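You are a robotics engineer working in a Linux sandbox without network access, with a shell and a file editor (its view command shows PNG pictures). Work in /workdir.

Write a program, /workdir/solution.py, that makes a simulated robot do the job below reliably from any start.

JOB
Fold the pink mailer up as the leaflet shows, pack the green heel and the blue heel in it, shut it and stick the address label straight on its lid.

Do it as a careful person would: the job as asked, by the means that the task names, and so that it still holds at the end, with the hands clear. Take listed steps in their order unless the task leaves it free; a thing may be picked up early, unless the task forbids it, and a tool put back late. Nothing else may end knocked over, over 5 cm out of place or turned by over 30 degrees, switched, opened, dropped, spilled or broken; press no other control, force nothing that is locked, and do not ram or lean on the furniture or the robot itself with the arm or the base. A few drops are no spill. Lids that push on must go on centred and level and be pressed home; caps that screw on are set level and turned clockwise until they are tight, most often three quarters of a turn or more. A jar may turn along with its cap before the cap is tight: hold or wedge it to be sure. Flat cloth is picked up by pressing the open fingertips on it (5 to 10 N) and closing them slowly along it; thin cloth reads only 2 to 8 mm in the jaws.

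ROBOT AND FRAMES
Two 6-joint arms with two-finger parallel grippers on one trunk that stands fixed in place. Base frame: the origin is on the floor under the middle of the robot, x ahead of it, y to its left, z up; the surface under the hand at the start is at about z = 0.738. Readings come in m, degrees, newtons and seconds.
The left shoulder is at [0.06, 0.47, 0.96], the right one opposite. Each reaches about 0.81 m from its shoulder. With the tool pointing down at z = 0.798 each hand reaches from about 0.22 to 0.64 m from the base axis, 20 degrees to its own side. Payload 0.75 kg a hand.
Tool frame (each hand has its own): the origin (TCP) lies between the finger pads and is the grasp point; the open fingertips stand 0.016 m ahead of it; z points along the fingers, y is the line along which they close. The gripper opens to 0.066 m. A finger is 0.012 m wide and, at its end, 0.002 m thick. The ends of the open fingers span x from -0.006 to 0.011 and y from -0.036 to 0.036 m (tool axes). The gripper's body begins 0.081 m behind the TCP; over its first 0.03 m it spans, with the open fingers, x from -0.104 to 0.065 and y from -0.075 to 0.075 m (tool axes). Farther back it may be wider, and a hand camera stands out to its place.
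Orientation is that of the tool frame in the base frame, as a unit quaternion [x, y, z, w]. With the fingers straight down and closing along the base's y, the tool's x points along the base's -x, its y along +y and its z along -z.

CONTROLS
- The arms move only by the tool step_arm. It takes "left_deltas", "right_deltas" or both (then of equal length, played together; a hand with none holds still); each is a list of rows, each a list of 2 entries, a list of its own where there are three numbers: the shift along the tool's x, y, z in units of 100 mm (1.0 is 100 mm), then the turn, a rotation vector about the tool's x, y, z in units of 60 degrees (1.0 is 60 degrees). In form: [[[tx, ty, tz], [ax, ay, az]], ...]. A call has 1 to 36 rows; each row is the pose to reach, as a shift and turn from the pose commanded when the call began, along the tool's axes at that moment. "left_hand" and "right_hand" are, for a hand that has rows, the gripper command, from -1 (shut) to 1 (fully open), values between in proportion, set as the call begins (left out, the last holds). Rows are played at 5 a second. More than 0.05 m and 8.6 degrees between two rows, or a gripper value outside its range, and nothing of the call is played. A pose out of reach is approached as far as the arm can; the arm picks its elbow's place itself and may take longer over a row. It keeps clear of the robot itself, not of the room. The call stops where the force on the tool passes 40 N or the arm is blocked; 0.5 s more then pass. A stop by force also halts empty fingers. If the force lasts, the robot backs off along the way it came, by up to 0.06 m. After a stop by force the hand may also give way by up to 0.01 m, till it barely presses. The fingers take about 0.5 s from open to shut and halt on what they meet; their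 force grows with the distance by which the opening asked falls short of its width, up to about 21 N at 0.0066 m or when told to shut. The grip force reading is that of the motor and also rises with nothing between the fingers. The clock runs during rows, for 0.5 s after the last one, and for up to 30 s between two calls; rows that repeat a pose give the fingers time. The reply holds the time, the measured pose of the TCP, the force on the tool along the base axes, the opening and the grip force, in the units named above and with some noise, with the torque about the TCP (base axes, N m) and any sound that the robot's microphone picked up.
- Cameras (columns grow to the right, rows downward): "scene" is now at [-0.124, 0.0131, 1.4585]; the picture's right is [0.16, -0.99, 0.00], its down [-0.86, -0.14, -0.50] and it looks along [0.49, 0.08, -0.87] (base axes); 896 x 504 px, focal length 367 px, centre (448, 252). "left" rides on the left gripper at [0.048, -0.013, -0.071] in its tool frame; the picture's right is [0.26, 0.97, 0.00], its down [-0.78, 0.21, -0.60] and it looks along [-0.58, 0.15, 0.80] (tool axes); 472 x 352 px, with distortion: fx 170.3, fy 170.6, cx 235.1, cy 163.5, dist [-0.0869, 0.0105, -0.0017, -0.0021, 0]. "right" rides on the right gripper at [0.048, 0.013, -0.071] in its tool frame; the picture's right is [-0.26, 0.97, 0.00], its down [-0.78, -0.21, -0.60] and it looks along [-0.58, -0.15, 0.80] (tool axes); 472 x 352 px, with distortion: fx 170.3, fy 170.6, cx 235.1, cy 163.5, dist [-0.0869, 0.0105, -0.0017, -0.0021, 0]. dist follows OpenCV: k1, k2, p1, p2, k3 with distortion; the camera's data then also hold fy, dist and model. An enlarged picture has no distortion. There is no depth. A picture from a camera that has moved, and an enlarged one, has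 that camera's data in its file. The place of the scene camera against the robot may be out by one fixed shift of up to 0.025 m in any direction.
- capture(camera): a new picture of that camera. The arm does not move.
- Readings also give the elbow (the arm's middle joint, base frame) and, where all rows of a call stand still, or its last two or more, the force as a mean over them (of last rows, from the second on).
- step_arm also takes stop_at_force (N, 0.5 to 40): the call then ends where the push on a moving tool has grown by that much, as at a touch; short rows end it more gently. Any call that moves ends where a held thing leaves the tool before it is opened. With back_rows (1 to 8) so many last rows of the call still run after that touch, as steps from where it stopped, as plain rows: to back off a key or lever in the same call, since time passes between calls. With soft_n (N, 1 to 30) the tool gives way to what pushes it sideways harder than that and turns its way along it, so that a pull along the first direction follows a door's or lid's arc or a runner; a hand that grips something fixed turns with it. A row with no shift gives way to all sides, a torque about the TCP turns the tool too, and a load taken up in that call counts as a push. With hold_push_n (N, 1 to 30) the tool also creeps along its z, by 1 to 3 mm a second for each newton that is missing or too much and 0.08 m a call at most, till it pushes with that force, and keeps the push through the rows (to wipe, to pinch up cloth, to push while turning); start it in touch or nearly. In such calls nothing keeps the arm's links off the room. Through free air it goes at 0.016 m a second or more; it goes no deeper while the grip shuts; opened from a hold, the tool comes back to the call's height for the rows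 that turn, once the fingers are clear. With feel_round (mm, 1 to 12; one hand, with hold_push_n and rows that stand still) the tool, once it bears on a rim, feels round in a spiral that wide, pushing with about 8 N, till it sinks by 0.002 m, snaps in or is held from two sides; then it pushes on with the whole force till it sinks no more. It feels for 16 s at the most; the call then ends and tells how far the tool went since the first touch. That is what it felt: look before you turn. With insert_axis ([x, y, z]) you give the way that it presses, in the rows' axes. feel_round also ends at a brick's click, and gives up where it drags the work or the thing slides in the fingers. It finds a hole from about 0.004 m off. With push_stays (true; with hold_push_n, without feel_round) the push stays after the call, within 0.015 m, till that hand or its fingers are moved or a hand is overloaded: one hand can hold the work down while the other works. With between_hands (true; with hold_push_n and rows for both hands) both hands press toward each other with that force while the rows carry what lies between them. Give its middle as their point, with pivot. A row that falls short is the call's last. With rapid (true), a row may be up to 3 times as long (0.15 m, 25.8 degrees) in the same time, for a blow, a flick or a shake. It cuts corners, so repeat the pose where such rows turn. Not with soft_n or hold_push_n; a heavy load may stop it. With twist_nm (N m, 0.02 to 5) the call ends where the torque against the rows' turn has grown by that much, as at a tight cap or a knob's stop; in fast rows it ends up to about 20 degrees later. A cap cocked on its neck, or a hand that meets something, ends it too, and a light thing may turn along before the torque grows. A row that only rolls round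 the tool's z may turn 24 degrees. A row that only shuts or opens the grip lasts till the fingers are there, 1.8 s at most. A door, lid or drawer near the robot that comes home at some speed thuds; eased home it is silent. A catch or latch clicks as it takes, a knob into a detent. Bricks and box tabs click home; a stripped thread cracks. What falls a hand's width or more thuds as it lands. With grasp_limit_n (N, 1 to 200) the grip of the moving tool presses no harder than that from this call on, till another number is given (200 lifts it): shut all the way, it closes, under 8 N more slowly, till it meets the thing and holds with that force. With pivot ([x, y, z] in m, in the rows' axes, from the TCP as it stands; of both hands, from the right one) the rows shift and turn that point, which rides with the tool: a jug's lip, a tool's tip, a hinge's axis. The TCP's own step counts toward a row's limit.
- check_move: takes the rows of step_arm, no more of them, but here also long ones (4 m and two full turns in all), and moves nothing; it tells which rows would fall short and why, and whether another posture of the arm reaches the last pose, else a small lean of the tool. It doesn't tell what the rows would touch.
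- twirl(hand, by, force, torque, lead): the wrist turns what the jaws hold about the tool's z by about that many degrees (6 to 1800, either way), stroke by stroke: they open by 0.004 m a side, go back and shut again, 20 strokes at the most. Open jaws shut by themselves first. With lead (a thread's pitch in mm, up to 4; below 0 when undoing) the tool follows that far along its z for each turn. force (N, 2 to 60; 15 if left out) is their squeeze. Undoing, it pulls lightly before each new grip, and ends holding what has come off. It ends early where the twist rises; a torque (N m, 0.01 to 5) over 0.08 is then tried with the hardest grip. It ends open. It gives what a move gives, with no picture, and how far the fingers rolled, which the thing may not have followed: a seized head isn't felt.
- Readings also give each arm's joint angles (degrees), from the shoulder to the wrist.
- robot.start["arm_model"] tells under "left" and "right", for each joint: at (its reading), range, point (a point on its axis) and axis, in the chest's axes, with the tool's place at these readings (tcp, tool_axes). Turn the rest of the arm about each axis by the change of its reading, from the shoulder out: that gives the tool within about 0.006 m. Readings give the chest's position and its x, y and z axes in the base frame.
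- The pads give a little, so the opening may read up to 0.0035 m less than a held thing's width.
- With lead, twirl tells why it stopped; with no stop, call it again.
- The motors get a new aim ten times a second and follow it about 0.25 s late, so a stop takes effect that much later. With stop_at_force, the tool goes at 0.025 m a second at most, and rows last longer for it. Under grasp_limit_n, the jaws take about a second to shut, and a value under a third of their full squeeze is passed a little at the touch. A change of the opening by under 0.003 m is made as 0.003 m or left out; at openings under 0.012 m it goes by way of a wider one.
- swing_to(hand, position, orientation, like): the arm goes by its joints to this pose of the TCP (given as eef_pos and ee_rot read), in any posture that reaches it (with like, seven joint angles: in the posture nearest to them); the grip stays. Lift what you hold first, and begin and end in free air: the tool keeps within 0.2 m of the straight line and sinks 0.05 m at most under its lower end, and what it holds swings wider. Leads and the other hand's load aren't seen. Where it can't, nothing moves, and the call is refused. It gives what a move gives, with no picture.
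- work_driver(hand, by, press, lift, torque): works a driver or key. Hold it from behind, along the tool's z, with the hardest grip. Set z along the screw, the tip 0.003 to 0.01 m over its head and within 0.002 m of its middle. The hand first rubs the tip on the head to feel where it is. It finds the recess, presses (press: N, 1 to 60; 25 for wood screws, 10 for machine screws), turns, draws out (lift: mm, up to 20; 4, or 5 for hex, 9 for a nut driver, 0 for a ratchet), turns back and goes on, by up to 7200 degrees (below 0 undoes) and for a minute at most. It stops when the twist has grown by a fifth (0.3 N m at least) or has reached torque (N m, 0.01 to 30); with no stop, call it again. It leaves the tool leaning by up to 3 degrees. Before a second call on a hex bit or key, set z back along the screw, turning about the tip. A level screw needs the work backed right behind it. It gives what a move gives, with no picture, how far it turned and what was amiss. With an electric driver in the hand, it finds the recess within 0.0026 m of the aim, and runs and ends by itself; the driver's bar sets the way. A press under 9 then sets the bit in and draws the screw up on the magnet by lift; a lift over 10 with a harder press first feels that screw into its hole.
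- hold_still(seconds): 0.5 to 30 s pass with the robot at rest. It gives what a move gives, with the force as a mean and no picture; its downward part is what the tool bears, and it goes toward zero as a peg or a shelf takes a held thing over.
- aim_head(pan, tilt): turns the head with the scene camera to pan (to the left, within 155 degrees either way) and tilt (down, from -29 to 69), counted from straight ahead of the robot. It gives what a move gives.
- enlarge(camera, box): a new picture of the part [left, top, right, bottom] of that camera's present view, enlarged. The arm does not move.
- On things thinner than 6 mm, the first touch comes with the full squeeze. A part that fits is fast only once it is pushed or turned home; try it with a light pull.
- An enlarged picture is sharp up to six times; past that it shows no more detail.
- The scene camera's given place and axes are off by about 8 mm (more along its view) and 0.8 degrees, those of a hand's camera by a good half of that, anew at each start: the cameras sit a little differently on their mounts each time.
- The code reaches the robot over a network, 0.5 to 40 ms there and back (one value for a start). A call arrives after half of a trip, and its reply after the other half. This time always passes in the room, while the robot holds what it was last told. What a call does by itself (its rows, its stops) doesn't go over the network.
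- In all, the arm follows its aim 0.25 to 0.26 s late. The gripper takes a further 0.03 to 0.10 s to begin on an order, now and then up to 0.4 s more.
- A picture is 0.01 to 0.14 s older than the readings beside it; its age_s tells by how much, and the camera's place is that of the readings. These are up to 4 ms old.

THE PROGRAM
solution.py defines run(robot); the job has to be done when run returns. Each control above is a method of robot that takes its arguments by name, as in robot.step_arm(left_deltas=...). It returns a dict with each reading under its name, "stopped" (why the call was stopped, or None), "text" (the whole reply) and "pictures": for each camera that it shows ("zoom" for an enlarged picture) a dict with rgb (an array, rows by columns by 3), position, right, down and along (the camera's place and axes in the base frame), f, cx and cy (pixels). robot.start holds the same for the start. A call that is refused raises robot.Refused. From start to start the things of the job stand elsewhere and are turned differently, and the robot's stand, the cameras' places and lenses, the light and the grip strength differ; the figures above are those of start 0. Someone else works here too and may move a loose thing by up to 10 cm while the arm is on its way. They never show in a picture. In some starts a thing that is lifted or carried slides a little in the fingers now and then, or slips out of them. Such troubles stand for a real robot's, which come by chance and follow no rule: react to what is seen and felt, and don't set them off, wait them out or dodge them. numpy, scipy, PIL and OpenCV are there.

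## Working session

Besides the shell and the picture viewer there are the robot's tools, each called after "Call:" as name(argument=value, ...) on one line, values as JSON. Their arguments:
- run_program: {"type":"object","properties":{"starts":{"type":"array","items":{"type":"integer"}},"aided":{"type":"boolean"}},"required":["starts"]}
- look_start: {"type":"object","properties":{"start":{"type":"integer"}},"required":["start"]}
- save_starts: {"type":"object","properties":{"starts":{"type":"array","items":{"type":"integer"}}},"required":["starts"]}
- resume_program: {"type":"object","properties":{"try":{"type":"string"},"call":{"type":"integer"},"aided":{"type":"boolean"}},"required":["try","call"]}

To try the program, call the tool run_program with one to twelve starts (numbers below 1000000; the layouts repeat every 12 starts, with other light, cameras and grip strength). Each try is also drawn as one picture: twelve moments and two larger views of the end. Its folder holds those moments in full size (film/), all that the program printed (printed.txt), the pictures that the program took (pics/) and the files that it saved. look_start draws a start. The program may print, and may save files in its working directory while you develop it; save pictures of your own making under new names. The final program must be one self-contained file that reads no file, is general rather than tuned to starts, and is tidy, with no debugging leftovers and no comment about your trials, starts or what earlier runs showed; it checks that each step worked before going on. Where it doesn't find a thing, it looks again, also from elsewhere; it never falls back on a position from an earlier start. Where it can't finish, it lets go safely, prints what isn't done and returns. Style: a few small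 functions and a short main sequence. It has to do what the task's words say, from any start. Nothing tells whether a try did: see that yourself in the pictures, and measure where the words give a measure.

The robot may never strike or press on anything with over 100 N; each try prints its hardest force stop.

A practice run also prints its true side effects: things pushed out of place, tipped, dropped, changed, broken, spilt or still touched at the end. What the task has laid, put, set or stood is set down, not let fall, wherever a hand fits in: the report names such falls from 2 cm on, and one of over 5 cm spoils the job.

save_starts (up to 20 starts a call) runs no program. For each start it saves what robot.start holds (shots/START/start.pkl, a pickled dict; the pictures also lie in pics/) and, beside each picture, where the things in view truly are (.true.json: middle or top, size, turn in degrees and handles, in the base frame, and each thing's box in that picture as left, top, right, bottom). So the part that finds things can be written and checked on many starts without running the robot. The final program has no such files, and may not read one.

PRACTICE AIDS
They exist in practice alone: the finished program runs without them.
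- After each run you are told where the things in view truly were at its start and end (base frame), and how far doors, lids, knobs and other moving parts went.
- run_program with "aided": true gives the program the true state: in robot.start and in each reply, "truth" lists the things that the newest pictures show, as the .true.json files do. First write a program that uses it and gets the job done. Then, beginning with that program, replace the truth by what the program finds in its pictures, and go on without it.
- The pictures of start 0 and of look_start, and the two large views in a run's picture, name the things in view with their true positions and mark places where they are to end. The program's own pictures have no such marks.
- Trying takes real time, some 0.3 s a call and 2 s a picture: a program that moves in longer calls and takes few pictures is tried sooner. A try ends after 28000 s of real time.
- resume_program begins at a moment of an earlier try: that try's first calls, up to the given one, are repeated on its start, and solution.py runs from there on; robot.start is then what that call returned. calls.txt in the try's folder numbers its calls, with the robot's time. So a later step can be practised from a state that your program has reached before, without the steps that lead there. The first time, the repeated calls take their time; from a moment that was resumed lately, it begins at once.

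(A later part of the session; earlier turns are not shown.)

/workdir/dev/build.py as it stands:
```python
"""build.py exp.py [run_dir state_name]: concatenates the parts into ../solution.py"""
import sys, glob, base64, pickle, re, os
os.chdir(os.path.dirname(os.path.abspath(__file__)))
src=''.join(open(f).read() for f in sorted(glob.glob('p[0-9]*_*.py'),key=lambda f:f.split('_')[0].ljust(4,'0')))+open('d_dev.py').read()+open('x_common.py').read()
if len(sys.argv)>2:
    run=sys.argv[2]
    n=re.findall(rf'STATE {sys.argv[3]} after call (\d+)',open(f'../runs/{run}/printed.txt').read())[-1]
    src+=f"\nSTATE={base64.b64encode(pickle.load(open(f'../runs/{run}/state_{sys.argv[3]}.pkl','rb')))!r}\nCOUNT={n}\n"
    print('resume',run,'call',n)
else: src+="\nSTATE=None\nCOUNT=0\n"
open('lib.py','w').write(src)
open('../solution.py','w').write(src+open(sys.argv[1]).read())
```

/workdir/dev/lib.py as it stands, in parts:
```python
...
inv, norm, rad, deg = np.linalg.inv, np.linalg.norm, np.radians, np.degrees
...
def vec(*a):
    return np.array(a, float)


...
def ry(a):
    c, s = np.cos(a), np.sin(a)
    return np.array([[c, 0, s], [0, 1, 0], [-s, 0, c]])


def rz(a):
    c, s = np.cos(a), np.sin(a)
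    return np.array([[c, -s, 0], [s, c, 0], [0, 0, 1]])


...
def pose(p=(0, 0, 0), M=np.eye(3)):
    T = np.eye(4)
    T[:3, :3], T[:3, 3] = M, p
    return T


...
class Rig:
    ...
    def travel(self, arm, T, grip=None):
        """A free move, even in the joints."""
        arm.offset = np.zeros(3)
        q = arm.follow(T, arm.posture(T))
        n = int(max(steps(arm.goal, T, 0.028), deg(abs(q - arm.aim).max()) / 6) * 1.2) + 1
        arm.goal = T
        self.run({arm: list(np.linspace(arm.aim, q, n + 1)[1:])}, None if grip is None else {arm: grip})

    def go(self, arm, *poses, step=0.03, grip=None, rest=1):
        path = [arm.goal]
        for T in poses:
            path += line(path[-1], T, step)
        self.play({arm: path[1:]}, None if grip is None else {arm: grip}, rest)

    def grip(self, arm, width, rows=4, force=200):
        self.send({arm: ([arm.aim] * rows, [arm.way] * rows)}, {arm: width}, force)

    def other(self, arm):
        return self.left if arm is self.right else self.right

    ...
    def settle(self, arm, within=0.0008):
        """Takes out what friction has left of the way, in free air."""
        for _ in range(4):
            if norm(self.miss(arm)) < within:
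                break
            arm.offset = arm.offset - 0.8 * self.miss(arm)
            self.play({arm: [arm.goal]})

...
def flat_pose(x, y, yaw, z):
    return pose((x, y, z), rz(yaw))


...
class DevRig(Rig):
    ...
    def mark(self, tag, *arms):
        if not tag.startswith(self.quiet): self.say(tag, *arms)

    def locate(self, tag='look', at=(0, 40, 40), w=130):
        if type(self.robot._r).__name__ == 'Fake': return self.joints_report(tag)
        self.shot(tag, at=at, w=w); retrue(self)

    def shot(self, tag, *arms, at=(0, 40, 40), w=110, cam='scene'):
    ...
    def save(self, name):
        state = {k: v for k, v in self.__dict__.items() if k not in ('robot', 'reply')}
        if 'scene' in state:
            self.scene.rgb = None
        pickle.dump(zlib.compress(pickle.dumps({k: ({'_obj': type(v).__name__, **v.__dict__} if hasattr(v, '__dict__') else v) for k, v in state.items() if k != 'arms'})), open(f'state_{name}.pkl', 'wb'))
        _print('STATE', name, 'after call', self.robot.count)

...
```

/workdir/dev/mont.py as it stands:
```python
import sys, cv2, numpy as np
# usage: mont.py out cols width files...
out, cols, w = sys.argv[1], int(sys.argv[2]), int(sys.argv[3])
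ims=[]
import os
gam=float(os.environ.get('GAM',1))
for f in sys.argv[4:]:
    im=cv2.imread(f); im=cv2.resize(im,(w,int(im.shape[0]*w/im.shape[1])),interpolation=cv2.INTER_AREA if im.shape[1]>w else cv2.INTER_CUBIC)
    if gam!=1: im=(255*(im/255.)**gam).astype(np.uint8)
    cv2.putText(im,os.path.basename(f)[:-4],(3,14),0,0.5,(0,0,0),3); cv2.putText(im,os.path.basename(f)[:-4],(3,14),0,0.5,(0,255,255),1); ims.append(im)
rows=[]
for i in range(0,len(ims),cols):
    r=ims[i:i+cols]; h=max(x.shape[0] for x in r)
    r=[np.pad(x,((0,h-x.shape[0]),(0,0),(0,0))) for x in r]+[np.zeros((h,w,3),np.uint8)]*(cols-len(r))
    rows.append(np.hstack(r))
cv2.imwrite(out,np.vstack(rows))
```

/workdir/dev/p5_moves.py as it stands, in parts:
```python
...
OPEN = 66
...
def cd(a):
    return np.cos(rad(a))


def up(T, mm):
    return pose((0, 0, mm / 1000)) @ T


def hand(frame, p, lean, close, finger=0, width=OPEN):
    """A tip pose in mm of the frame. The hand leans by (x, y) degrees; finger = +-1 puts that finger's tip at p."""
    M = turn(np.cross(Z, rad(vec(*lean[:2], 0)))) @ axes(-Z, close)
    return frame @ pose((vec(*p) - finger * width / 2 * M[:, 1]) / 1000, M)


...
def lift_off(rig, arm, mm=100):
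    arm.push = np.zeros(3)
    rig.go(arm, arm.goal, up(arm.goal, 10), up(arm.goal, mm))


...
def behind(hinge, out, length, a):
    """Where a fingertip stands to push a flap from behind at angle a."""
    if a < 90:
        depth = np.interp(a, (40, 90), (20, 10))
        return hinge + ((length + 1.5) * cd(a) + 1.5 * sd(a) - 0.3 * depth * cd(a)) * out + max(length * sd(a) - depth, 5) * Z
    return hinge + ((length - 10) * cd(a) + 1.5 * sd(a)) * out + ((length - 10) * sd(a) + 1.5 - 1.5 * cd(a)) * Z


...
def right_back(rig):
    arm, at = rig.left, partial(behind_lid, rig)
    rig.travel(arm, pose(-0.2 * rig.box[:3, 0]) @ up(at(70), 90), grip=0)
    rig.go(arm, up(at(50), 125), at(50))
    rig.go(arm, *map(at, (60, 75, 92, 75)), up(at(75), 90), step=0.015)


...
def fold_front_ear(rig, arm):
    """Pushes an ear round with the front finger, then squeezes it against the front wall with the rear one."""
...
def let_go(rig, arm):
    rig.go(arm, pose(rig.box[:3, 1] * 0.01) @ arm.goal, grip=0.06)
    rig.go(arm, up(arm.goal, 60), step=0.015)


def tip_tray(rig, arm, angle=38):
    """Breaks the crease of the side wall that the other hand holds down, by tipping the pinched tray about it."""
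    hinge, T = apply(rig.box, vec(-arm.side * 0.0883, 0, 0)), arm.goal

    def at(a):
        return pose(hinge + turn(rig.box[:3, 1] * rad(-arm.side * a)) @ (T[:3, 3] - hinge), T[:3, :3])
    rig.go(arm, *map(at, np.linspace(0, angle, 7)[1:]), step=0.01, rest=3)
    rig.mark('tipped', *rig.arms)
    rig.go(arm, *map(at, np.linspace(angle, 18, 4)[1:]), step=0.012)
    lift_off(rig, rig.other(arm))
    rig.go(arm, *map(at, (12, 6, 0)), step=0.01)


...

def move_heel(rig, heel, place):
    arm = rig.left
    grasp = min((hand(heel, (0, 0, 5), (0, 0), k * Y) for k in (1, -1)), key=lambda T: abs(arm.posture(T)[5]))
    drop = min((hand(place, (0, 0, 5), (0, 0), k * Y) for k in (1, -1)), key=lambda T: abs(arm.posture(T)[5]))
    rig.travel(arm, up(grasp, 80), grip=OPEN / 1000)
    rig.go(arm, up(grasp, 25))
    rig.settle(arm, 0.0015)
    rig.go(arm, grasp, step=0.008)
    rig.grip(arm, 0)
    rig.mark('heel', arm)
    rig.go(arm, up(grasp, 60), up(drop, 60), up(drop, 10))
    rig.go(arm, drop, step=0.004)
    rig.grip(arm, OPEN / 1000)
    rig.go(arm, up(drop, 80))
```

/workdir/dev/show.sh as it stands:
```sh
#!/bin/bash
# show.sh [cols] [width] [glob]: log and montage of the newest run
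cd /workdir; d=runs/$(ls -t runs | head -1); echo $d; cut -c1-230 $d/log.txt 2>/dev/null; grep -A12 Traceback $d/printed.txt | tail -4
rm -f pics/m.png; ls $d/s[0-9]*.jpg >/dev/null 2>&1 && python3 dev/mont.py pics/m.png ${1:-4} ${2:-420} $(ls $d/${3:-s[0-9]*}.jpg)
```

Call:
resume_program(try="043_start3", call=267, aided=true)

```text
start 3: the program ran to its end; ended at 541 s after 56 calls; force stops 0; side effects: sp box is still touched; picture: runs/045_start3/film.png
truly, at the start (base frame, m): pink mailer middle [0.337, 0.037, 0.745], turned -104.0 degrees; green heel middle [0.36, 0.385, 0.753], turned -7.0 degrees; pink mailer inside top [0.341, 0.036, 0.747], turned -104.0 degrees; blue heel middle [0.531, 0.244, 0.753], turned 15.0 degrees; address label middle [0.428, -0.192, 0.819], turned -121.0 degrees; pink mailer right outer wall middle [0.308, -0.078, 0.745], turned to -0.0 degrees (shut 90.0, open 0.0); pink mailer right back ear middle [0.391, -0.089, 0.745], turned to 0.0 degrees (shut 90.0, open 0.0); pink mailer right wall top middle [0.3, -0.111, 0.745], turned to 0.0 degrees (shut 90.0, open 0.0); pink mailer back wall middle [0.419, 0.016, 0.745], turned to -0.0 degrees (shut 90.0, open 0.0); pink mailer right inner wall middle [0.292, -0.143, 0.745], turned to 0.0 degrees (shut 90.0, open 0.0); pink mailer right front ear middle [0.23, -0.048, 0.745], turned to -0.0 degrees (shut 90.0, open 0.0); pink mailer right lid wing middle [0.476, -0.101, 0.745], turned to 0.0 degrees (shut 90.0, open 0.0); pink mailer front wall middle [0.256, 0.058, 0.745], turned to 0.0 degrees (shut 90.0, open 0.0); pink mailer lid middle [0.5, -0.004, 0.745], turned to -0.0 degrees (shut 90.0, open 0.0); label feeder middle [0.469, -0.217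, 0.781], turned -121.0 degrees; pink mailer left back ear middle [0.445, 0.122, 0.745], turned to 0.0 degrees (shut 90.0, open 0.0)
truly, at the end (base frame, m): pink mailer middle [0.355, 0.173, 0.745], turned -88.0 degrees; green heel middle [0.359, 0.501, 0.753], turned 0.0 degrees; pink mailer inside top [0.359, 0.173, 0.747], turned -88.0 degrees; blue heel middle [0.458, 0.501, 0.753], turned 1.0 degrees; pink mailer left front ear middle [0.318, 0.258, 0.777], turned to 86.6 degrees (shut 90.0, open 0.0); pink mailer right inner wall middle [0.358, 0.068, 0.819], turned to 57.9 degrees (shut 90.0, open 0.0); pink mailer left back ear middle [0.396, 0.263, 0.781], turned to 79.8 degrees (shut 90.0, open 0.0); pink mailer left outer wall middle [0.351, 0.292, 0.745], turned to 0.0 degrees (shut 90.0, open 0.0); pink mailer front wall middle [0.297, 0.171, 0.775], turned to 83.5 degrees (shut 90.0, open 0.0); pink mailer right wall top middle [0.359, 0.046, 0.796], turned to 30.9 degrees (shut 90.0, open 0.0); pink mailer back wall middle [0.421, 0.175, 0.774], turned to 66.9 degrees (shut 90.0, open 0.0); pink mailer right front ear middle [0.324, 0.087, 0.777], turned to 91.5 degrees (shut 90.0, open 0.0); pink mailer right lid wing middle [0.443, 0.081, 0.856], turned to 39.8 degrees (shut 90.0, open 0.0); pink mailer right back ear middle [0.401, 0.085, 0.781], turned to 81.1 degrees (shut 90.0, open 0.0); pink mailer right outer wall middle [0.358, 0.065, 0.769], turned to 51.3 degrees (shut 90.0, open 0.0); pink mailer left wall top middle [0.35, 0.325, 0.745], turned to -0.4 degrees (shut 90.0, open 0.0)
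truly, parts that move: pink mailer right outer wall turns from 90 (shut) to 0 (open) degrees: -0 at the start, -0 to 91.9 on the way, 51.3 at the end; pink mailer right back ear turns from 90 (shut) to 0 (open) degrees: 0 at the start, 0 to 101.9 on the way, 81.1 at the end; pink mailer right wall top turns from 90 (shut) to 0 (open) degrees: 0 at the start, -0.4 to 61.9 on the way, 30.9 at the end; pink mailer back wall turns from 90 (shut) to 0 (open) degrees: -0 at the start, -0 to 87.4 on the way, 66.9 at the end; pink mailer right inner wall turns from 90 (shut) to 0 (open) degrees: 0 at the start, 0 to 109 on the way, 57.9 at the end; pink mailer right front ear turns from 90 (shut) to 0 (open) degrees: -0 at the start, -0 to 106.2 on the way, 91.5 at the end; pink mailer right lid wing turns from 90 (shut) to 0 (open) degrees: 0 at the start, 0 to 80.7 on the way, 39.8 at the end; pink mailer front wall turns from 90 (shut) to 0 (open) degrees: 0 at the start, 0 to 90.3 on the way, 83.5 at the end
STATE k after call 309
STATE l after call 319
```

```bash
cd /workdir && dev/show.sh 3 520
```

```text
runs/045_start3
nudged | F77 B87 lfe-11 rfe92 rbe81 | off -1.4 1.1 0.1
tipped | F84 lfe103 lbe80 rfe91 rbe81 ro14 rt1 rw40 | off 6.5 -2.4 0.1
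held | F84 B68 lfe88 lbe80 rfe91 rbe81 ro14 rt1 rw40 | off -0.2 -0.5 -0.1
roll | r (86,-2,87) m(1,3,1) F(10,-5,1) w65.8 g0.1 | F84 B68 lfe88 lbe80 rfe106 rbe96 ro92 rt28 ri13 rw40 | off 0.0 0.5 0.1
roll | r (68,-2,57) m(0,3,5) F(10,-5,2) w66.0 g0.0 | F84 B68 lfe88 lbe80 rfe106 rbe102 ro92 rt62 ri21 rw40 | off 0.0 0.5 0.1
roll | r (69,-3,29) m(-1,2,6) F(10,-6,3) w66.0 g0.0 | F84 B67 lfe88 lbe80 rfe98 rbe98 ro91 rt54 ri68 | off 0.0 0.5 0.1
squeezed | r (78,-5,28) m(-6,0,6) F(5,-5,0) w28.3 g29.5 | F84 B67 lfe87 lbe80 rfe92 rbe89 ro89 rt41 ri109 | off 1.3 -0.3 -0.3
side | F84 B67 lfe87 lbe80 rfe92 rbe89 ro89 rt41 ri109 | off 1.3 -0.3 -0.3
open | F84 B67 lfe87 lbe80 rfe92 rbe81 ro51 rt31 ri58 rw40 | off 0.0 0.0 -0.0
r | F84 B67 lfe87 lbe80 rfe92 rbe81 ro51 rt31 ri58 rw40 | off 0.0 0.0 -0.0
```

```bash
cd /workdir/dev
python3 - <<'EOF'
s=open('p5_moves.py').read()
a=s.index('def tip_tray'); b=s.index('def move_heel')
s=s[:a]+'''def carry_tray(rig, arm, *places):
    """Moves the pinched tray through places."""
    arm.push = np.zeros(3)
    rig.go(arm, *[B @ inv(rig.box) @ arm.goal for B in places], step=0.012)
    rig.box = places[-1]


def set_down(rig, arm, place):
    carry_tray(rig, arm, up(place, 8))
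    arm.push = -10 * Z
    rig.go(arm, up(arm.goal, -8), step=0.003, rest=2)
    rig.box = place


def start_side(rig, arm, place):
    """Lifts the tray, slips a finger under its side flap and bends that up."""
    out, hinge, holder = arm.side * X, vec(arm.side * 88.3, -15, 0), rig.other(arm)

    def at(p):
        return hand(place, p, 20 * out, X, arm.side)
    carry_tray(rig, holder, up(rig.box, 15), up(place, 35) @ pose(M=ry(rad(-6 * arm.side))))
    rig.shot('lifted', holder)
    rig.travel(arm, at(hinge + 140 * out + 130 * Z), grip=OPEN / 1000)
    rig.go(arm, at(hinge + 140 * out + 25 * Z), at(hinge + 118 * out + 25 * Z), step=0.015)
    rig.mark('under', arm)
    set_down(rig, holder, place)
    rig.mark('down', *rig.arms)
    rig.go(arm, *[at(behind(hinge, out, 126, a)) for a in range(20, 91, 10)], step=0.012)
    rig.mark('side up', *rig.arms)
    rig.go(arm, *[at(behind(hinge, out, 126, a) + z * Z) for a, z in ((70, 0), (50, 0), (50, 50))])


def fold_side(rig, arm):
    out, hinge = arm.side * X, vec(arm.side * 88.3, -15, 0)

    def raising(a, z=0):
        return hand(rig.box, behind(hinge, out, 126, a) + z * Z, 26 * out, X)

    def rolling(x, z, lean, width=OPEN):
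        return hand(rig.box, (arm.side * x, -15, z), lean * out, X, -arm.side, width)
    rig.go(arm, raising(32, 70), grip=0)
    rig.go(arm, raising(28, 20), *[raising(a, -5) for a in range(50, 91, 10)], step=0.012)
    rig.mark('side up', arm)
    rig.go(arm, rolling(90, 111, 26), grip=OPEN / 1000, step=0.01)
    for way in ([(72, 110, 26), (55, 100, 26)], [(44, 85, 26), (38, 66, 24)], [(37, 48, 20), (39, 32, 15)]):
        rig.go(arm, *[rolling(*p) for p in way], step=0.006)
        rig.mark('roll', arm)
    rig.go(arm, rolling(80, 20, 5, 10), grip=0, rest=4)
    rig.mark('squeezed', arm)


'''+s[b:]
open('p5_moves.py','w').write(s)
EOF
cat > e17.py <<'EOF'

@guarded
def run(rig, L, R):
    z = rig.box[2, 3]; rig.quiet = ('leg', 'landed', 'carry', 'press ', 'ear', 'front up', 'opened', 'behind')
    right_back(rig); rig.go(L, pose(-0.15 * rig.box[:3, 0]) @ L.goal); rig.travel(L, hand(rig.box, (-130, -84, 130), (-28, 0), -Y)); rig.locate('nudged')
    fold_front_ear(rig, L); lift_off(rig, R); rig.locate('ears'); rig.save('k')
    start_side(rig, R, flat_pose(.36, .19, -np.pi / 2, z)); rig.locate('started')
    carry_tray(rig, L, up(rig.box, 12)); set_down(rig, L, flat_pose(.35, .12, -np.pi / 2, z)); rig.locate('moved'); rig.save('l')
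    fold_side(rig, R); rig.locate('side'); rig.save('m')
    rig.grip(R, .04); rig.go(R, up(R.goal, 80)); rig.locate('open'); rig.shot('r', cam='right')
EOF
python3 build.py e17.py 043_start3 j && python3 dry.py 12
```

```text
resume 043_start3 call 267
# nudged l q3>37 |q4|<40 q5 47..101 q6 81..127 q2<44
# ears l q3>133 |q4|<79 q5 23..41 q6 38..104 q2<21
# ears r q3>69 |q4|<13 q5 47..59 q6 138..141 q2<49
# started l q3>133 |q4|<40 q5 25..29 q6 87..108 q2<14
# started r q3>22 |q4|<19 q5 39..76 q6 -135..136 q2<62
# moved l q3>125 |q4|<30 q5 26..27 q6 99..117 q2<18
# side r q3>58 |q4|<35 q5 30..63 q6 -157..-117 q2<54
# open r q3>54 |q4|<3 q5 66..73 q6 -117..-116 q2<51
STATE k after call 281
STATE l after call 293
STATE m after call 300
dry ok, s 80.8
```

Call:
resume_program(try="043_start3", call=267, aided=true)

```text
start 3: the program ran to its end; ended at 520 s after 42 calls; force stops 0; side effects: sp box front is still touched; sp box left front ear is still touched; picture: runs/046_start3/film.png
truly, at the start (base frame, m): pink mailer middle [0.337, 0.037, 0.745], turned -104.0 degrees; green heel middle [0.36, 0.385, 0.753], turned -7.0 degrees; pink mailer inside top [0.341, 0.036, 0.747], turned -104.0 degrees; blue heel middle [0.531, 0.244, 0.753], turned 15.0 degrees; address label middle [0.428, -0.192, 0.819], turned -121.0 degrees; pink mailer right outer wall middle [0.308, -0.078, 0.745], turned to -0.0 degrees (shut 90.0, open 0.0); pink mailer right back ear middle [0.391, -0.089, 0.745], turned to 0.0 degrees (shut 90.0, open 0.0); pink mailer right wall top middle [0.3, -0.111, 0.745], turned to 0.0 degrees (shut 90.0, open 0.0); pink mailer back wall middle [0.419, 0.016, 0.745], turned to -0.0 degrees (shut 90.0, open 0.0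); pink mailer right inner wall middle [0.292, -0.143, 0.745], turned to 0.0 degrees (shut 90.0, open 0.0); pink mailer right front ear middle [0.23, -0.048, 0.745], turned to -0.0 degrees (shut 90.0, open 0.0); pink mailer right lid wing middle [0.476, -0.101, 0.745], turned to 0.0 degrees (shut 90.0, open 0.0); pink mailer front wall middle [0.256, 0.058, 0.745], turned to 0.0 degrees (shut 90.0, open 0.0); pink mailer lid middle [0.5, -0.004, 0.745], turned to -0.0 degrees (shut 90.0, open 0.0); label feeder middle [0.469, -0.217, 0.781], turned -121.0 degrees; pink mailer left back ear middle [0.445, 0.122, 0.745], turned to 0.0 degrees (shut 90.0, open 0.0)
truly, at the end (base frame, m): pink mailer middle [0.351, 0.122, 0.745], turned -90.0 degrees; green heel middle [0.359, 0.501, 0.753], turned 0.0 degrees; pink mailer inside top [0.355, 0.122, 0.747], turned -90.0 degrees; blue heel middle [0.458, 0.501, 0.753], turned 1.0 degrees; address label middle [0.428, -0.192, 0.819], turned -121.0 degrees; pink mailer left front ear middle [0.299, 0.183, 0.775], turned to 172.0 degrees (shut 90.0, open 0.0); pink mailer right inner wall middle [0.352, 0.02, 0.817], turned to 58.0 degrees (shut 90.0, open 0.0); pink mailer front wall middle [0.296, 0.121, 0.775], turned to 87.8 degrees (shut 90.0, open 0.0); pink mailer right wall top middle [0.352, -0.005, 0.796], turned to 36.6 degrees (shut 90.0, open 0.0); pink mailer left outer wall middle [0.35, 0.241, 0.746], turned to 0.6 degrees (shut 90.0, open 0.0); pink mailer left back ear middle [0.385, 0.211, 0.777], turned to 79.8 degrees (shut 90.0, open 0.0); pink mailer right outer wall middle [0.352, 0.014, 0.769], turned to 51.2 degrees (shut 90.0, open 0.0); pink mailer right back ear middle [0.386, 0.033, 0.777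], turned to 81.1 degrees (shut 90.0, open 0.0); pink mailer left wall top middle [0.35, 0.275, 0.746], turned to 0.8 degrees (shut 90.0, open 0.0); pink mailer lid middle [0.42, 0.122, 0.858], turned to 0.7 degrees (shut 90.0, open 0.0); pink mailer back wall middle [0.409, 0.122, 0.776], turned to 81.9 degrees (shut 90.0, open 0.0)
truly, parts that move: pink mailer right outer wall turns from 90 (shut) to 0 (open) degrees: -0 at the start, -0.2 to 90.5 on the way, 51.2 at the end; pink mailer right back ear turns from 90 (shut) to 0 (open) degrees: 0 at the start, 0 to 90.6 on the way, 81.1 at the end; pink mailer right wall top turns from 90 (shut) to 0 (open) degrees: 0 at the start, -0.4 to 70 on the way, 36.6 at the end; pink mailer back wall turns from 90 (shut) to 0 (open) degrees: -0 at the start, -0 to 87.4 on the way, 81.9 at the end; pink mailer right inner wall turns from 90 (shut) to 0 (open) degrees: 0 at the start, 0 to 110.1 on the way, 58 at the end; pink mailer right front ear turns from 90 (shut) to 0 (open) degrees: -0 at the start, -0 to 91.8 on the way, 89.4 at the end; pink mailer right lid wing turns from 90 (shut) to 0 (open) degrees: 0 at the start, 0 to 0.1 on the way, 0.1 at the end; pink mailer front wall turns from 90 (shut) to 0 (open) degrees: 0 at the start, 0 to 88 on the way, 87.8 at the end
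STATE k after call 283
STATE l after call 297
STATE m after call 305
```

```bash
cd /workdir && dev/show.sh 3 520
```

```text
runs/046_start3
nudged | lfe-11 lbe80 rfe92 rbe81 | off 0.4 -0.0 0.0
ears | F87 lfe172 lbe80 rfe92 rbe81 | off 2.0 -1.0 -0.8 t1
lifted | l (-54,-52,33) m(0,0,0) F(3,4,-2) w6.4 g32.3 | F73 lfe172 lbe80 lo2 lt1 rfe92 rbe81 | off -0.8 -2.3 -0.4 t15
under | r (175,-13,-17) m(1,2,0) F(8,-4,0) w66.0 g0.0 | F73 B83 lfe172 lbe80 lo2 lt1 rfe92 rbe81 | off -1.1 -2.8 -1.1 t15
down | l (-55,-53,31) m(-2,-1,-2) F(-3,1,14) w6.4 g31.8 | r (175,-14,37) m(0,1,0) F(7,-4,1) w66.0 g0.0 | F88 B82 lfe172 lbe80 lo1 lt1 rfe92 rbe81 ro11 rt6 ri6 | off -0.2 -2.8 -1.0
side up | l (-55,-53,31) m(-2,-1,-2) F(-1,2,11) w6.4 g31.6 | r (59,-14,130) m(1,1,1) F(10,-4,0) w66.0 g0.0 | F88 L1 lfe172 lbe80 lo1 lt1 rfe92 ro84 rt7 ri6 | off -0.1 -2.8 -0.9
started | F88 B81 lfe172 lbe80 lo1 lt1 rfe92 ro38 rt1 ri1 | off -0.0 -2.8 -1.0
moved | F88 B81 L1 T17 lfe172 lbe80 lo1 lt1 rfe92 rbe81 | off 0.2 -0.0 -0.6
side up | r (90,-13,113) m(0,2,1) F(7,-4,0) w0.0 g24.0 | F88 lfe172 lbe80 lo1 lt1 rfe92 rbe89 ro88 rt4 ri4 | off -0.5 0.0 0.6
roll | r (86,-13,87) m(1,2,1) F(8,-4,0) w65.8 g0.2 | F88 lfe172 lbe80 lo1 lt1 rfe92 rbe90 ro90 rt32 ri13 | off -0.5 0.0 0.6
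roll | r (68,-12,56) m(0,3,4) F(8,-3,4) w66.0 g0.0 | F88 B81 lfe172 lbe80 lo1 rfe92 rbe91 ro90 rt63 ri23 | off -0.4 0.0 0.6
roll | r (69,-13,27) m(-2,2,4) F(7,-4,3) w66.0 g0.2 | F88 B82 lfe172 lbe80 lo1 lt1 rfe92 rbe90 ro90 rt67 ri57 | off -0.4 0.0 0.6
squeezed | r (84,-12,22) m(-1,3,2) F(7,-4,2) w8.7 g31.9 | F88 B82 lfe172 lbe80 lt1 rfe90 rbe90 ro90 rt70 ri110 | off -2.4 1.1 1.2
side | F88 B82 lfe172 lbe80 lt1 rfe90 rbe90 ro90 rt70 ri110 | off -2.4 1.1 1.2
open | F88 lfe172 lbe80 lt1 rfe89 rbe81 ro51 rt37 ri58 | off 0.5 -0.0 -0.1
r | F88 lfe172 lbe80 lt1 rfe89 rbe81 ro51 rt37 ri58 | off 0.0 0.0 0.0
```

View /workdir/pics/m.png

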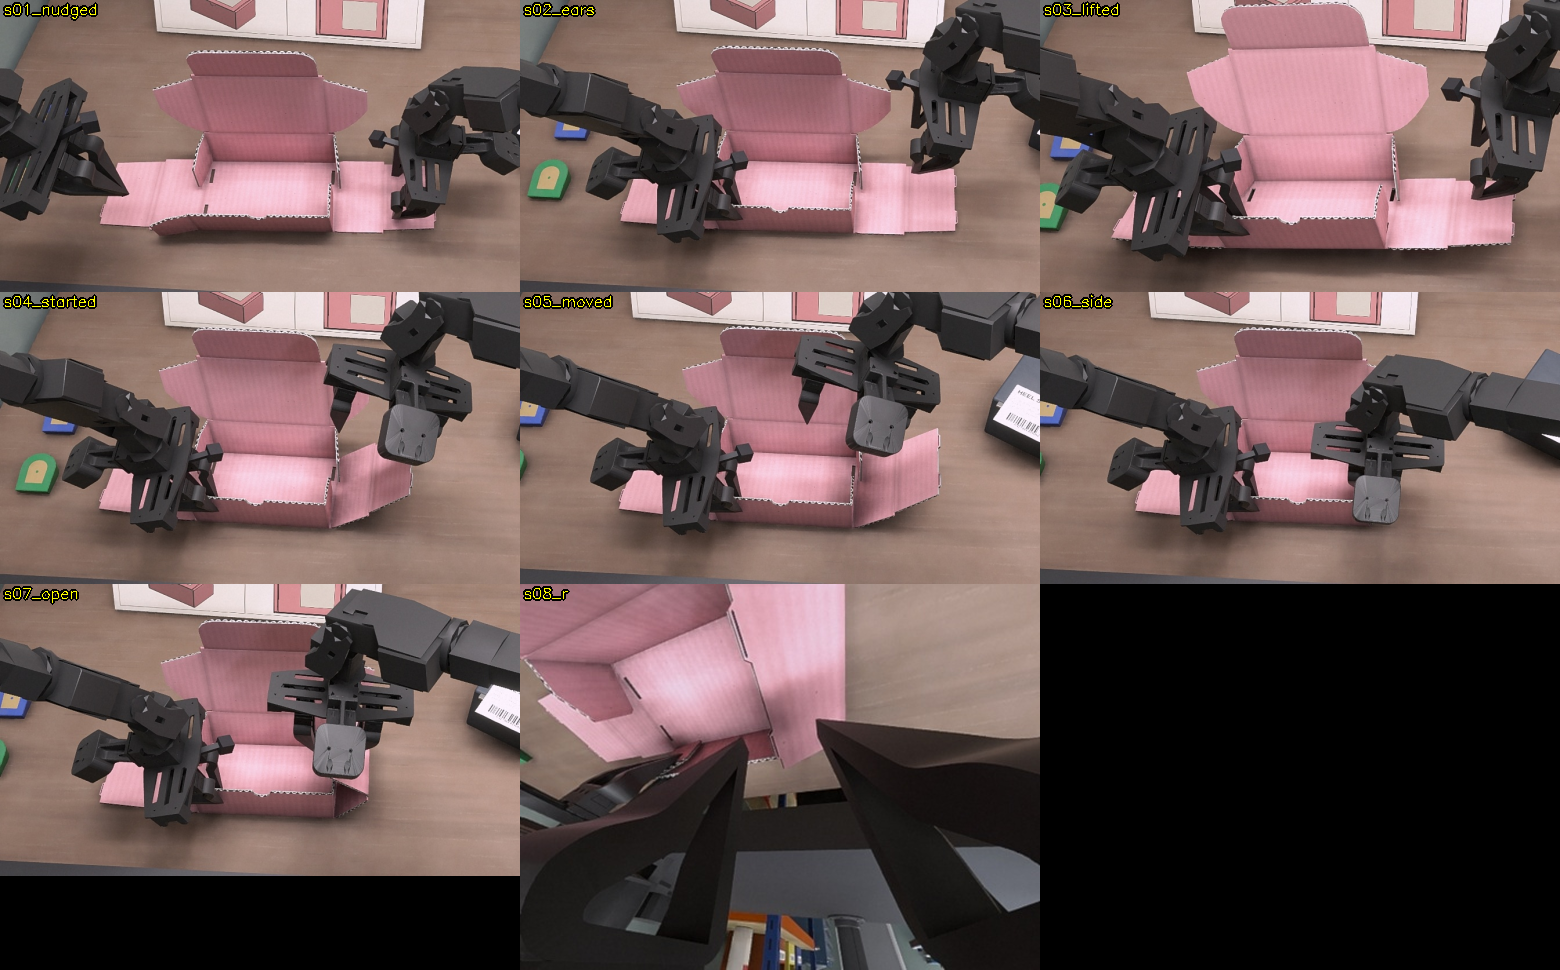

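```bash
cd /workdir/dev && python3 - <<'EOF'
s=open('p5_moves.py').read()
s=s.replace("rolling(90, 111, 26)","rolling(92, 102, 26)")
s=s.replace("for way in ([(72, 110, 26), (55, 100, 26)], [(44, 85, 26), (38, 66, 24)], [(37, 48, 20), (39, 32, 15)]):","for way in ([(76, 98, 26), (67, 85, 26)], [(65, 70, 24), (66, 56, 20)], [(60, 42, 16), (56, 28, 12)], [(64, 18, 8)]):")
s=s.replace("rolling(80, 20, 5, 10)","rolling(80, 12, 3, 10)")
s=s.replace("arm.push = -10 * Z","arm.push = -14 * Z")
open('p5_moves.py','w').write(s)
EOF
cat > e18.py <<'EOF'

@guarded
def run(rig, L, R):
    z = rig.box[2, 3]; rig.quiet = ('leg', 'landed', 'carry', 'press ', 'ear', 'front up', 'opened', 'behind', 'side up')
    fold_side(rig, R); rig.locate('side'); rig.save('m')
    rig.grip(R, .03); rig.locate('open'); rig.grip(R, 0)
    L.push = np.zeros(3); let_go(rig, L); rig.locate('free'); rig.save('n')
    start_side(rig, L, flat_pose(.35, .12, -np.pi / 2, z)); rig.locate('started')
    fold_side(rig, L); rig.locate('side'); rig.save('o')
    rig.grip(L, .04); rig.go(L, up(L.goal, 90)); rig.locate('open'); rig.shot('l', cam='left')
EOF
python3 build.py e18.py 046_start3 l && python3 dry.py 12
```

```text
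resume 046_start3 call 297
STATE m after call 305
STATE n after call 309Traceback (most recent call last):
  File "/workdir/dev/dry.py", line 22, in <module>
    f=Fake(); S.run(f); print('dry ok, s',f.rows/5); os.system("grep -h 'CLASH\\|^#' log.txt 2>/dev/null | head -%s"%(sys.argv[1] if len(sys.argv)>1 else 20))
              ~~~~~^^^
  File "/workdir/solution.py", line 892, in run
    body(rig, *rig.arms)
    ~~~~^^^^^^^^^^^^^^^^
  File "/workdir/solution.py", line 939, in run
    fold_side(rig, L); rig.locate('side'); rig.save('o')
    ~~~~~~~~~^^^^^^^^
  File "/workdir/solution.py", line 728, in fold_side
    rig.go(arm, raising(28, 20), *[raising(a, -5) for a in range(50, 91, 10)], step=0.012)
    ~~~~~~^^^^^^^^^^^^^^^^^^^^^^^^^^^^^^^^^^^^^^^^^^^^^^^^^^^^^^^^^^^^^^^^^^^^^^^^^^^^^^^^
  File "/workdir/solution.py", line 288, in go
    self.play({arm: path[1:]}, None if grip is None else {arm: grip}, rest)
    ~~~~~~~~~^^^^^^^^^^^^^^^^^^^^^^^^^^^^^^^^^^^^^^^^^^^^^^^^^^^^^^^^^^^^^^
  File "/workdir/solution.py", line 261, in play
    raise Failed(f'the {arm.name} hand cannot reach {T[:3, 3].round(3)} {deg(q).round()}')
sol.Failed: the left hand cannot reach [0.3 0.3 0.8] [  20.    4.  133.   24.   40. -172.]
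```

Call:
resume_program(try="046_start3", call=297, aided=true)

```text
start 3: the program ran to its end; ended at 550 s after 27 calls; force stops 0; side effects: sp box right side is still touched; sp box right inner is still touched; picture: runs/047_start3/film.png
truly, at the start (base frame, m): pink mailer middle [0.337, 0.037, 0.745], turned -104.0 degrees; green heel middle [0.36, 0.385, 0.753], turned -7.0 degrees; pink mailer inside top [0.341, 0.036, 0.747], turned -104.0 degrees; blue heel middle [0.531, 0.244, 0.753], turned 15.0 degrees; address label middle [0.428, -0.192, 0.819], turned -121.0 degrees; pink mailer right outer wall middle [0.308, -0.078, 0.745], turned to -0.0 degrees (shut 90.0, open 0.0); pink mailer right back ear middle [0.391, -0.089, 0.745], turned to 0.0 degrees (shut 90.0, open 0.0); pink mailer right wall top middle [0.3, -0.111, 0.745], turned to 0.0 degrees (shut 90.0, open 0.0); pink mailer back wall middle [0.419, 0.016, 0.745], turned to -0.0 degrees (shut 90.0, open 0.0); pink mailer right inner wall middle [0.292, -0.143, 0.745], turned to 0.0 degrees (shut 90.0, open 0.0); pink mailer right front ear middle [0.23, -0.048, 0.745], turned to -0.0 degrees (shut 90.0, open 0.0); pink mailer right lid wing middle [0.476, -0.101, 0.745], turned to 0.0 degrees (shut 90.0, open 0.0); pink mailer front wall middle [0.256, 0.058, 0.745], turned to 0.0 degrees (shut 90.0, open 0.0); pink mailer lid middle [0.5, -0.004, 0.745], turned to -0.0 degrees (shut 90.0, open 0.0); label feeder middle [0.469, -0.217, 0.781], turned -121.0 degrees; pink mailer left back ear middle [0.445, 0.122, 0.745], turned to 0.0 degrees (shut 90.0, open 0.0)
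truly, at the end (base frame, m): pink mailer middle [0.352, 0.117, 0.748], turned -90.0 degrees; green heel middle [0.359, 0.501, 0.753], turned 0.0 degrees; pink mailer inside top [0.356, 0.117, 0.749], turned -90.0 degrees; blue heel middle [0.458, 0.501, 0.753], turned 1.0 degrees; pink mailer right outer wall middle [0.351, 0.028, 0.776], turned to 89.8 degrees (shut 90.0, open 0.0); pink mailer right inner wall middle [0.351, 0.034, 0.778], turned to 103.7 degrees (shut 90.0, open 0.0); pink mailer right wall top middle [0.351, 0.03, 0.807], turned to 76.7 degrees (shut 90.0, open 0.0); pink mailer left inner wall middle [0.353, 0.281, 0.812], turned to 1.3 degrees (shut 90.0, open 0.0); pink mailer front wall middle [0.296, 0.117, 0.778], turned to 87.4 degrees (shut 90.0, open 0.0); pink mailer left wall top middle [0.353, 0.257, 0.788], turned to 9.1 degrees (shut 90.0, open 0.0); pink mailer back wall middle [0.41, 0.116, 0.778], turned to 82.6 degrees (shut 90.0, open 0.0); pink mailer left lid wing middle [0.421, 0.213, 0.863], turned to 0.0 degrees (shut 90.0, open 0.0); pink mailer left outer wall middle [0.353, 0.23, 0.768], turned to 34.0 degrees (shut 90.0, open 0.0); pink mailer lid middle [0.42, 0.113, 0.86], turned to 0.6 degrees (shut 90.0, open 0.0); pink mailer left front ear middle [0.32, 0.196, 0.78], turned to 103.5 degrees (shut 90.0, open 0.0); pink mailer left back ear middle [0.387, 0.205, 0.782], turned to 79.9 degrees (shut 90.0, open 0.0)
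truly, parts that move: pink mailer right outer wall turns from 90 (shut) to 0 (open) degrees: -0 at the start, -0.2 to 90.5 on the way, 89.8 at the end; pink mailer right back ear turns from 90 (shut) to 0 (open) degrees: 0 at the start, 0 to 90.4 on the way, 89.5 at the end; pink mailer right wall top turns from 90 (shut) to 0 (open) degrees: 0 at the start, -0.4 to 80.7 on the way, 76.7 at the end; pink mailer back wall turns from 90 (shut) to 0 (open) degrees: -0 at the start, -0 to 87.4 on the way, 82.6 at the end; pink mailer right inner wall turns from 90 (shut) to 0 (open) degrees: 0 at the start, 0 to 106.2 on the way, 103.7 at the end; pink mailer right front ear turns from 90 (shut) to 0 (open) degrees: -0 at the start, -0 to 91.8 on the way, 89.5 at the end; pink mailer right lid wing turns from 90 (shut) to 0 (open) degrees: 0 at the start, 0 to 0.1 on the way, 0.1 at the end; pink mailer front wall turns from 90 (shut) to 0 (open) degrees: 0 at the start, 0 to 87.8 on the way, 87.4 at the end
STATE m after call 306
STATE n after call 312
```

```bash
cd /workdir && dev/show.sh 3 520
```

```text
runs/047_start3
roll | r (94,-12,76) m(-2,3,5) F(5,-3,5) w66.0 g0.1 | F88 lfe172 lbe80 lo1 lt1 rfe92 rbe90 ro90 rt33 ri13 | off -0.5 0.0 0.6
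roll | r (91,-12,54) m(-6,3,9) F(3,-2,6) w66.0 g0.1 | F88 lfe172 lbe80 lo1 lt1 rfe92 rbe89 ro90 rt63 ri29 | off -0.5 0.0 0.6
roll | r (85,-12,26) m(-3,3,5) F(7,-4,3) w66.0 g0.1 | F88 lfe172 lbe80 lo1 lt1 rfe92 rbe89 ro88 rt81 ri57 | off -0.5 0.0 0.6
roll | r (94,-13,18) m(-3,2,5) F(6,-3,3) w66.0 g0.0 | F88 lfe172 lbe80 lo1 lt1 rfe92 rbe89 ro88 rt80 ri73 | off -0.5 0.0 0.6
squeezed | r (86,-13,18) m(1,2,6) F(17,-8,9) w8.5 g31.3 | F87 B82 lfe172 lbe80 lt1 rfe90 rbe90 ro90 rt74 ri106 | off -0.2 0.0 0.6
side | F87 B82 lfe172 lbe80 lt1 rfe90 rbe90 ro90 rt74 ri106 | off -0.2 0.0 0.6
open | F87 B82 lfe172 lbe80 lt1 rfe90 rbe90 ro90 rt73 ri106 | off 0.0 0.0 0.0
free | F88 B82 lfe104 lbe80 rfe90 rbe90 ro90 rt76 ri104 | off -3.4 -0.2 0.3 t2
lifted | r (90,-17,8) m(2,0,-3) F(-8,5,-4) w8.3 g31.8 | F88 B82 lfe104 lbe80 lt1 rfe90 rbe90 ro90 rt76 ri104 | off 3.0 -0.8 -0.2 t8
under | l (-177,-14,-19) m(-2,1,-2) F(-6,-4,2) w66.0 g0.1 | F87 B83 lfe104 lo-8 lt-1 rfe90 rbe90 ro90 rt75 ri105 | off 5.3 0.8 -0.3 t7
down | l (-176,-15,34) m(-1,0,-2) F(-5,-4,2) w66.0 g0.0 | r (91,-15,13) m(2,1,1) F(3,0,18) w8.3 g31.9 | F87 lfe104 lbe80 lo7 lt5 li4 rfe90 rbe90 ro90 rt76 ri104 | off 4.0 1.0 0.0 t1
started | F87 B83 lt9 li1 rfe90 rbe90 ro90 rt77 ri104 | off 3.2 1.9 -0.5 t1
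FAILED the left hand cannot reach [0.3 0.3 0.8] [  20.    5.  132.   24.   40. -172.]
failed | l (-193,-14,117) m(-1,1,0) F(1,4,0) w0.0 g24.8 | r (87,-16,12) m(1,2,1) F(1,0,13) w8.3 g32.0 | F87 B83 lt9 li1 rfe90 rbe90 ro90 rt77 ri104 | off 0.0 -0.0 0.0 t2
```

```bash
cd /workdir/dev
python3 - <<'EOF'
s=open('p5_moves.py').read()
s=s.replace("return hand(place, p, 20 * out, X, arm.side)","return hand(place, p, 20 * out, rz(rad(-15 * arm.side)) @ X, arm.side)")
s=s.replace("+ z * Z, 26 * out, X)","+ z * Z, 26 * out, rz(rad(-25 * arm.side * cd(a))) @ X)")
s=s.replace("""grip=OPEN / 1000, step=0.01)
    for way in""","""grip=OPEN / 1000, step=0.01)
    arm.push = -7 * Z
    for way in""")
s=s.replace("""    rig.mark('squeezed', arm)
""","""    arm.push = np.zeros(3)
    rig.mark('squeezed', arm)


def seat_side(rig, arm):
    def at(x, z):
        return hand(rig.box, (arm.side * x, -15, z), (0, 0), X)
    rig.go(arm, at(85, 72), grip=0.03, step=0.015)
    rig.go(arm, at(83.5, 70), grip=0, rest=2)
    rig.settle(arm)
    for force in (8, 16, 24, 30):
        arm.push = -force * Z
        rig.go(arm, at(83.5, 64), step=0.003, rest=2)
        rig.mark(f'seat{force}', arm)
    lift_off(rig, arm, 20)
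""")
open('p5_moves.py','w').write(s)
EOF
cat > e18.py <<'EOF'

@guarded
def run(rig, L, R):
    z = rig.box[2, 3]; rig.quiet = ('leg', 'landed', 'carry', 'press ', 'ear', 'front up', 'opened', 'behind', 'side up')
    fold_side(rig, R); rig.save('m'); seat_side(rig, R); rig.locate('seated')
    rig.go(R, hand(rig.box, (85, -15, 14), (0, 0), X), grip=.03, step=.015); rig.grip(R, 0)
    L.push = np.zeros(3); let_go(rig, L); rig.locate('free'); rig.save('n')
    start_side(rig, L, flat_pose(.35, .12, -np.pi / 2, z)); rig.locate('started')
    fold_side(rig, L); rig.save('o'); seat_side(rig, L); rig.locate('seated'); rig.save('p'); rig.shot('l', cam='left')
EOF
python3 build.py e18.py 046_start3 l && python3 dry.py 12 2>&1 | tail -9
```

```text
resume 046_start3 call 297
# free r q3>47 |q4|<1 q5 71..78 q6 -114..-114 q2<58
# started l q3>115 |q4|<35 q5 33..53 q6 -171..119 q2<15
# started r q3>49 |q4|<4 q5 64..73 q6 -117..-114 q2<58
# seated l q3>111 |q4|<38 q5 32..53 q6 -171..-136 q2<26
STATE m after call 305
STATE n after call 316
STATE o after call 333
STATE p after call 340
dry ok, s 83.2
```

Call:
resume_program(try="046_start3", call=297, aided=true)

```text
start 3: the program ran to its end; ended at 532 s after 23 calls; force stops 1, the hardest at 54 N; side effects: sp box front is still touched; sp box left front ear is still touched; sp box right inner is still touched; picture: runs/048_start3/film.png
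truly, at the start (base frame, m): pink mailer middle [0.337, 0.037, 0.745], turned -104.0 degrees; green heel middle [0.36, 0.385, 0.753], turned -7.0 degrees; pink mailer inside top [0.341, 0.036, 0.747], turned -104.0 degrees; blue heel middle [0.531, 0.244, 0.753], turned 15.0 degrees; address label middle [0.428, -0.192, 0.819], turned -121.0 degrees; pink mailer right outer wall middle [0.308, -0.078, 0.745], turned to -0.0 degrees (shut 90.0, open 0.0); pink mailer right back ear middle [0.391, -0.089, 0.745], turned to 0.0 degrees (shut 90.0, open 0.0); pink mailer right wall top middle [0.3, -0.111, 0.745], turned to 0.0 degrees (shut 90.0, open 0.0); pink mailer back wall middle [0.419, 0.016, 0.745], turned to -0.0 degrees (shut 90.0, open 0.0); pink mailer right inner wall middle [0.292, -0.143, 0.745], turned to 0.0 degrees (shut 90.0, open 0.0); pink mailer right front ear middle [0.23, -0.048, 0.745], turned to -0.0 degrees (shut 90.0, open 0.0); pink mailer right lid wing middle [0.476, -0.101, 0.745], turned to 0.0 degrees (shut 90.0, open 0.0); pink mailer front wall middle [0.256, 0.058, 0.745], turned to 0.0 degrees (shut 90.0, open 0.0); pink mailer lid middle [0.5, -0.004, 0.745], turned to -0.0 degrees (shut 90.0, open 0.0); label feeder middle [0.469, -0.217, 0.781], turned -121.0 degrees; pink mailer left back ear middle [0.445, 0.122, 0.745], turned to 0.0 degrees (shut 90.0, open 0.0)
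truly, at the end (base frame, m): pink mailer middle [0.351, 0.121, 0.745], turned -89.0 degrees; green heel middle [0.359, 0.501, 0.753], turned 0.0 degrees; pink mailer inside top [0.355, 0.121, 0.747], turned -89.0 degrees; blue heel middle [0.458, 0.501, 0.753], turned 1.0 degrees; address label middle [0.428, -0.192, 0.819], turned -121.0 degrees; pink mailer left front ear middle [0.298, 0.182, 0.775], turned to 172.0 degrees (shut 90.0, open 0.0); pink mailer right inner wall middle [0.352, 0.049, 0.805], turned to 57.7 degrees (shut 90.0, open 0.0); pink mailer right wall top middle [0.353, 0.017, 0.806], turned to 56.1 degrees (shut 90.0, open 0.0); pink mailer right front ear middle [0.321, 0.036, 0.775], turned to 89.4 degrees (shut 90.0, open 0.0); pink mailer right outer wall middle [0.353, 0.024, 0.775], turned to 72.6 degrees (shut 90.0, open 0.0); pink mailer front wall middle [0.296, 0.12, 0.775], turned to 87.9 degrees (shut 90.0, open 0.0); pink mailer left outer wall middle [0.349, 0.24, 0.746], turned to 0.6 degrees (shut 90.0, open 0.0); pink mailer left back ear middle [0.382, 0.211, 0.776], turned to 79.7 degrees (shut 90.0, open 0.0); pink mailer right lid wing middle [0.414, 0.023, 0.859], turned to 0.1 degrees (shut 90.0, open 0.0); pink mailer lid middle [0.412, 0.122, 0.859], turned to 0.5 degrees (shut 90.0, open 0.0); pink mailer left wall top middle [0.348, 0.274, 0.746], turned to 0.8 degrees (shut 90.0, open 0.0)
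truly, parts that move: pink mailer right outer wall turns from 90 (shut) to 0 (open) degrees: -0 at the start, -0 to 90.5 on the way, 72.6 at the end; pink mailer right back ear turns from 90 (shut) to 0 (open) degrees: 0 at the start, 0 to 133 on the way, 121 at the end; pink mailer right wall top turns from 90 (shut) to 0 (open) degrees: 0 at the start, 0 to 69.9 on the way, 56.1 at the end; pink mailer back wall turns from 90 (shut) to 0 (open) degrees: -0 at the start, -0 to 81.8 on the way, 81.8 at the end; pink mailer right inner wall turns from 90 (shut) to 0 (open) degrees: 0 at the start, 0 to 110.2 on the way, 57.7 at the end; pink mailer right front ear turns from 90 (shut) to 0 (open) degrees: -0 at the start, -0 to 91.8 on the way, 89.4 at the end; pink mailer right lid wing turns from 90 (shut) to 0 (open) degrees: 0 at the start, 0 to 0.1 on the way, 0.1 at the end; pink mailer front wall turns from 90 (shut) to 0 (open) degrees: 0 at the start, 0 to 87.9 on the way, 87.9 at the end
STATE m after call 305
```

```bash
cd /workdir && dev/show.sh 3 520
```

```text
runs/048_start3
roll | r (97,-14,69) m(1,1,-2) F(5,-3,5) w66.0 g0.1 | F88 lfe172 lbe80 lo1 lt1 rfe92 rbe90 ro90 rt40 ri12 | off -1.1 0.0 0.6
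roll | r (96,-14,46) m(-1,1,1) F(5,-2,6) w66.0 g0.1 | F88 lfe172 lbe80 lo1 lt1 rfe92 rbe90 ro90 rt63 ri55 | off -1.1 0.0 0.6
roll | r (89,-15,18) m(1,0,-3) F(7,-5,3) w66.0 g0.1 | F88 B81 lfe172 lbe80 lo1 lt1 rfe92 rbe90 ro90 rt66 ri82 | off -0.4 0.0 0.6
roll | r (98,-15,10) m(1,0,-4) F(6,-3,2) w66.0 g0.0 | F88 lfe172 lbe80 lo1 lt1 rfe90 rbe89 ro89 rt68 ri95 | off -0.5 0.0 0.6
squeezed | r (88,-16,10) m(3,-1,-2) F(13,-7,6) w8.3 g31.9 | F88 B82 lfe172 lbe80 lo1 lt1 rfe90 rbe90 ro90 rt70 ri110 | off 0.8 -0.7 0.8
seat8 | r (86,-17,66) m(2,-2,2) F(7,-4,13) w0.0 g23.3 | F88 lfe172 lbe80 lo1 lt1 rfe89 rbe81 ro53 rt44 ri72 | off 0.8 -1.0 0.6
seat16 | r (84,-17,66) m(1,-2,2) F(-5,3,17) w0.0 g23.1 | F88 lfe172 lbe80 lo1 lt1 rfe89 rbe85 ro54 rt43 ri74 | off 0.8 -1.0 0.6
seat24 | r (84,-17,65) m(1,-2,1) F(2,-1,19) w0.0 g23.5 | F88 lfe172 lbe80 lo1 lt1 rfe89 rbe85 ro54 rt43 ri74 | off 0.8 -1.0 0.6
seat30 | r (84,-17,65) m(1,-2,1) F(-9,4,27) w0.0 g23.5 | F88 lfe172 lbe80 lo1 lt1 rfe89 rbe85 ro55 rt41 ri76 | off 0.8 -1.0 0.6
seated | F88 lfe172 lbe80 lo1 lt1 rfe89 rbe81 ro53 rt40 ri62 | off 0.8 -1.0 0.6
   ! stops so far: 1, the hardest at 54 N
   ! stopped in row 1 (right hand): the force on the tool passed its limit at 54 N (the readings are from after the stop); the commanded pose is now the me
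FAILED stopped in row 1 (right hand): the force on the tool passed its limit at 54 N (the readings are from after the stop); the commanded pose is now the measured one
failed | l (-55,-50,30) m(-2,-1,-3) F(-2,0,-1) w6.4 g32.4 | r (68,-13,65) m(-17,2,51) F(2,-1,6) w20.0 g0.1 | F88 lfe172 lbe80 rfe89 rbe121 ro73 rt56 ri58 | off -2.2 2.2 1.0
```

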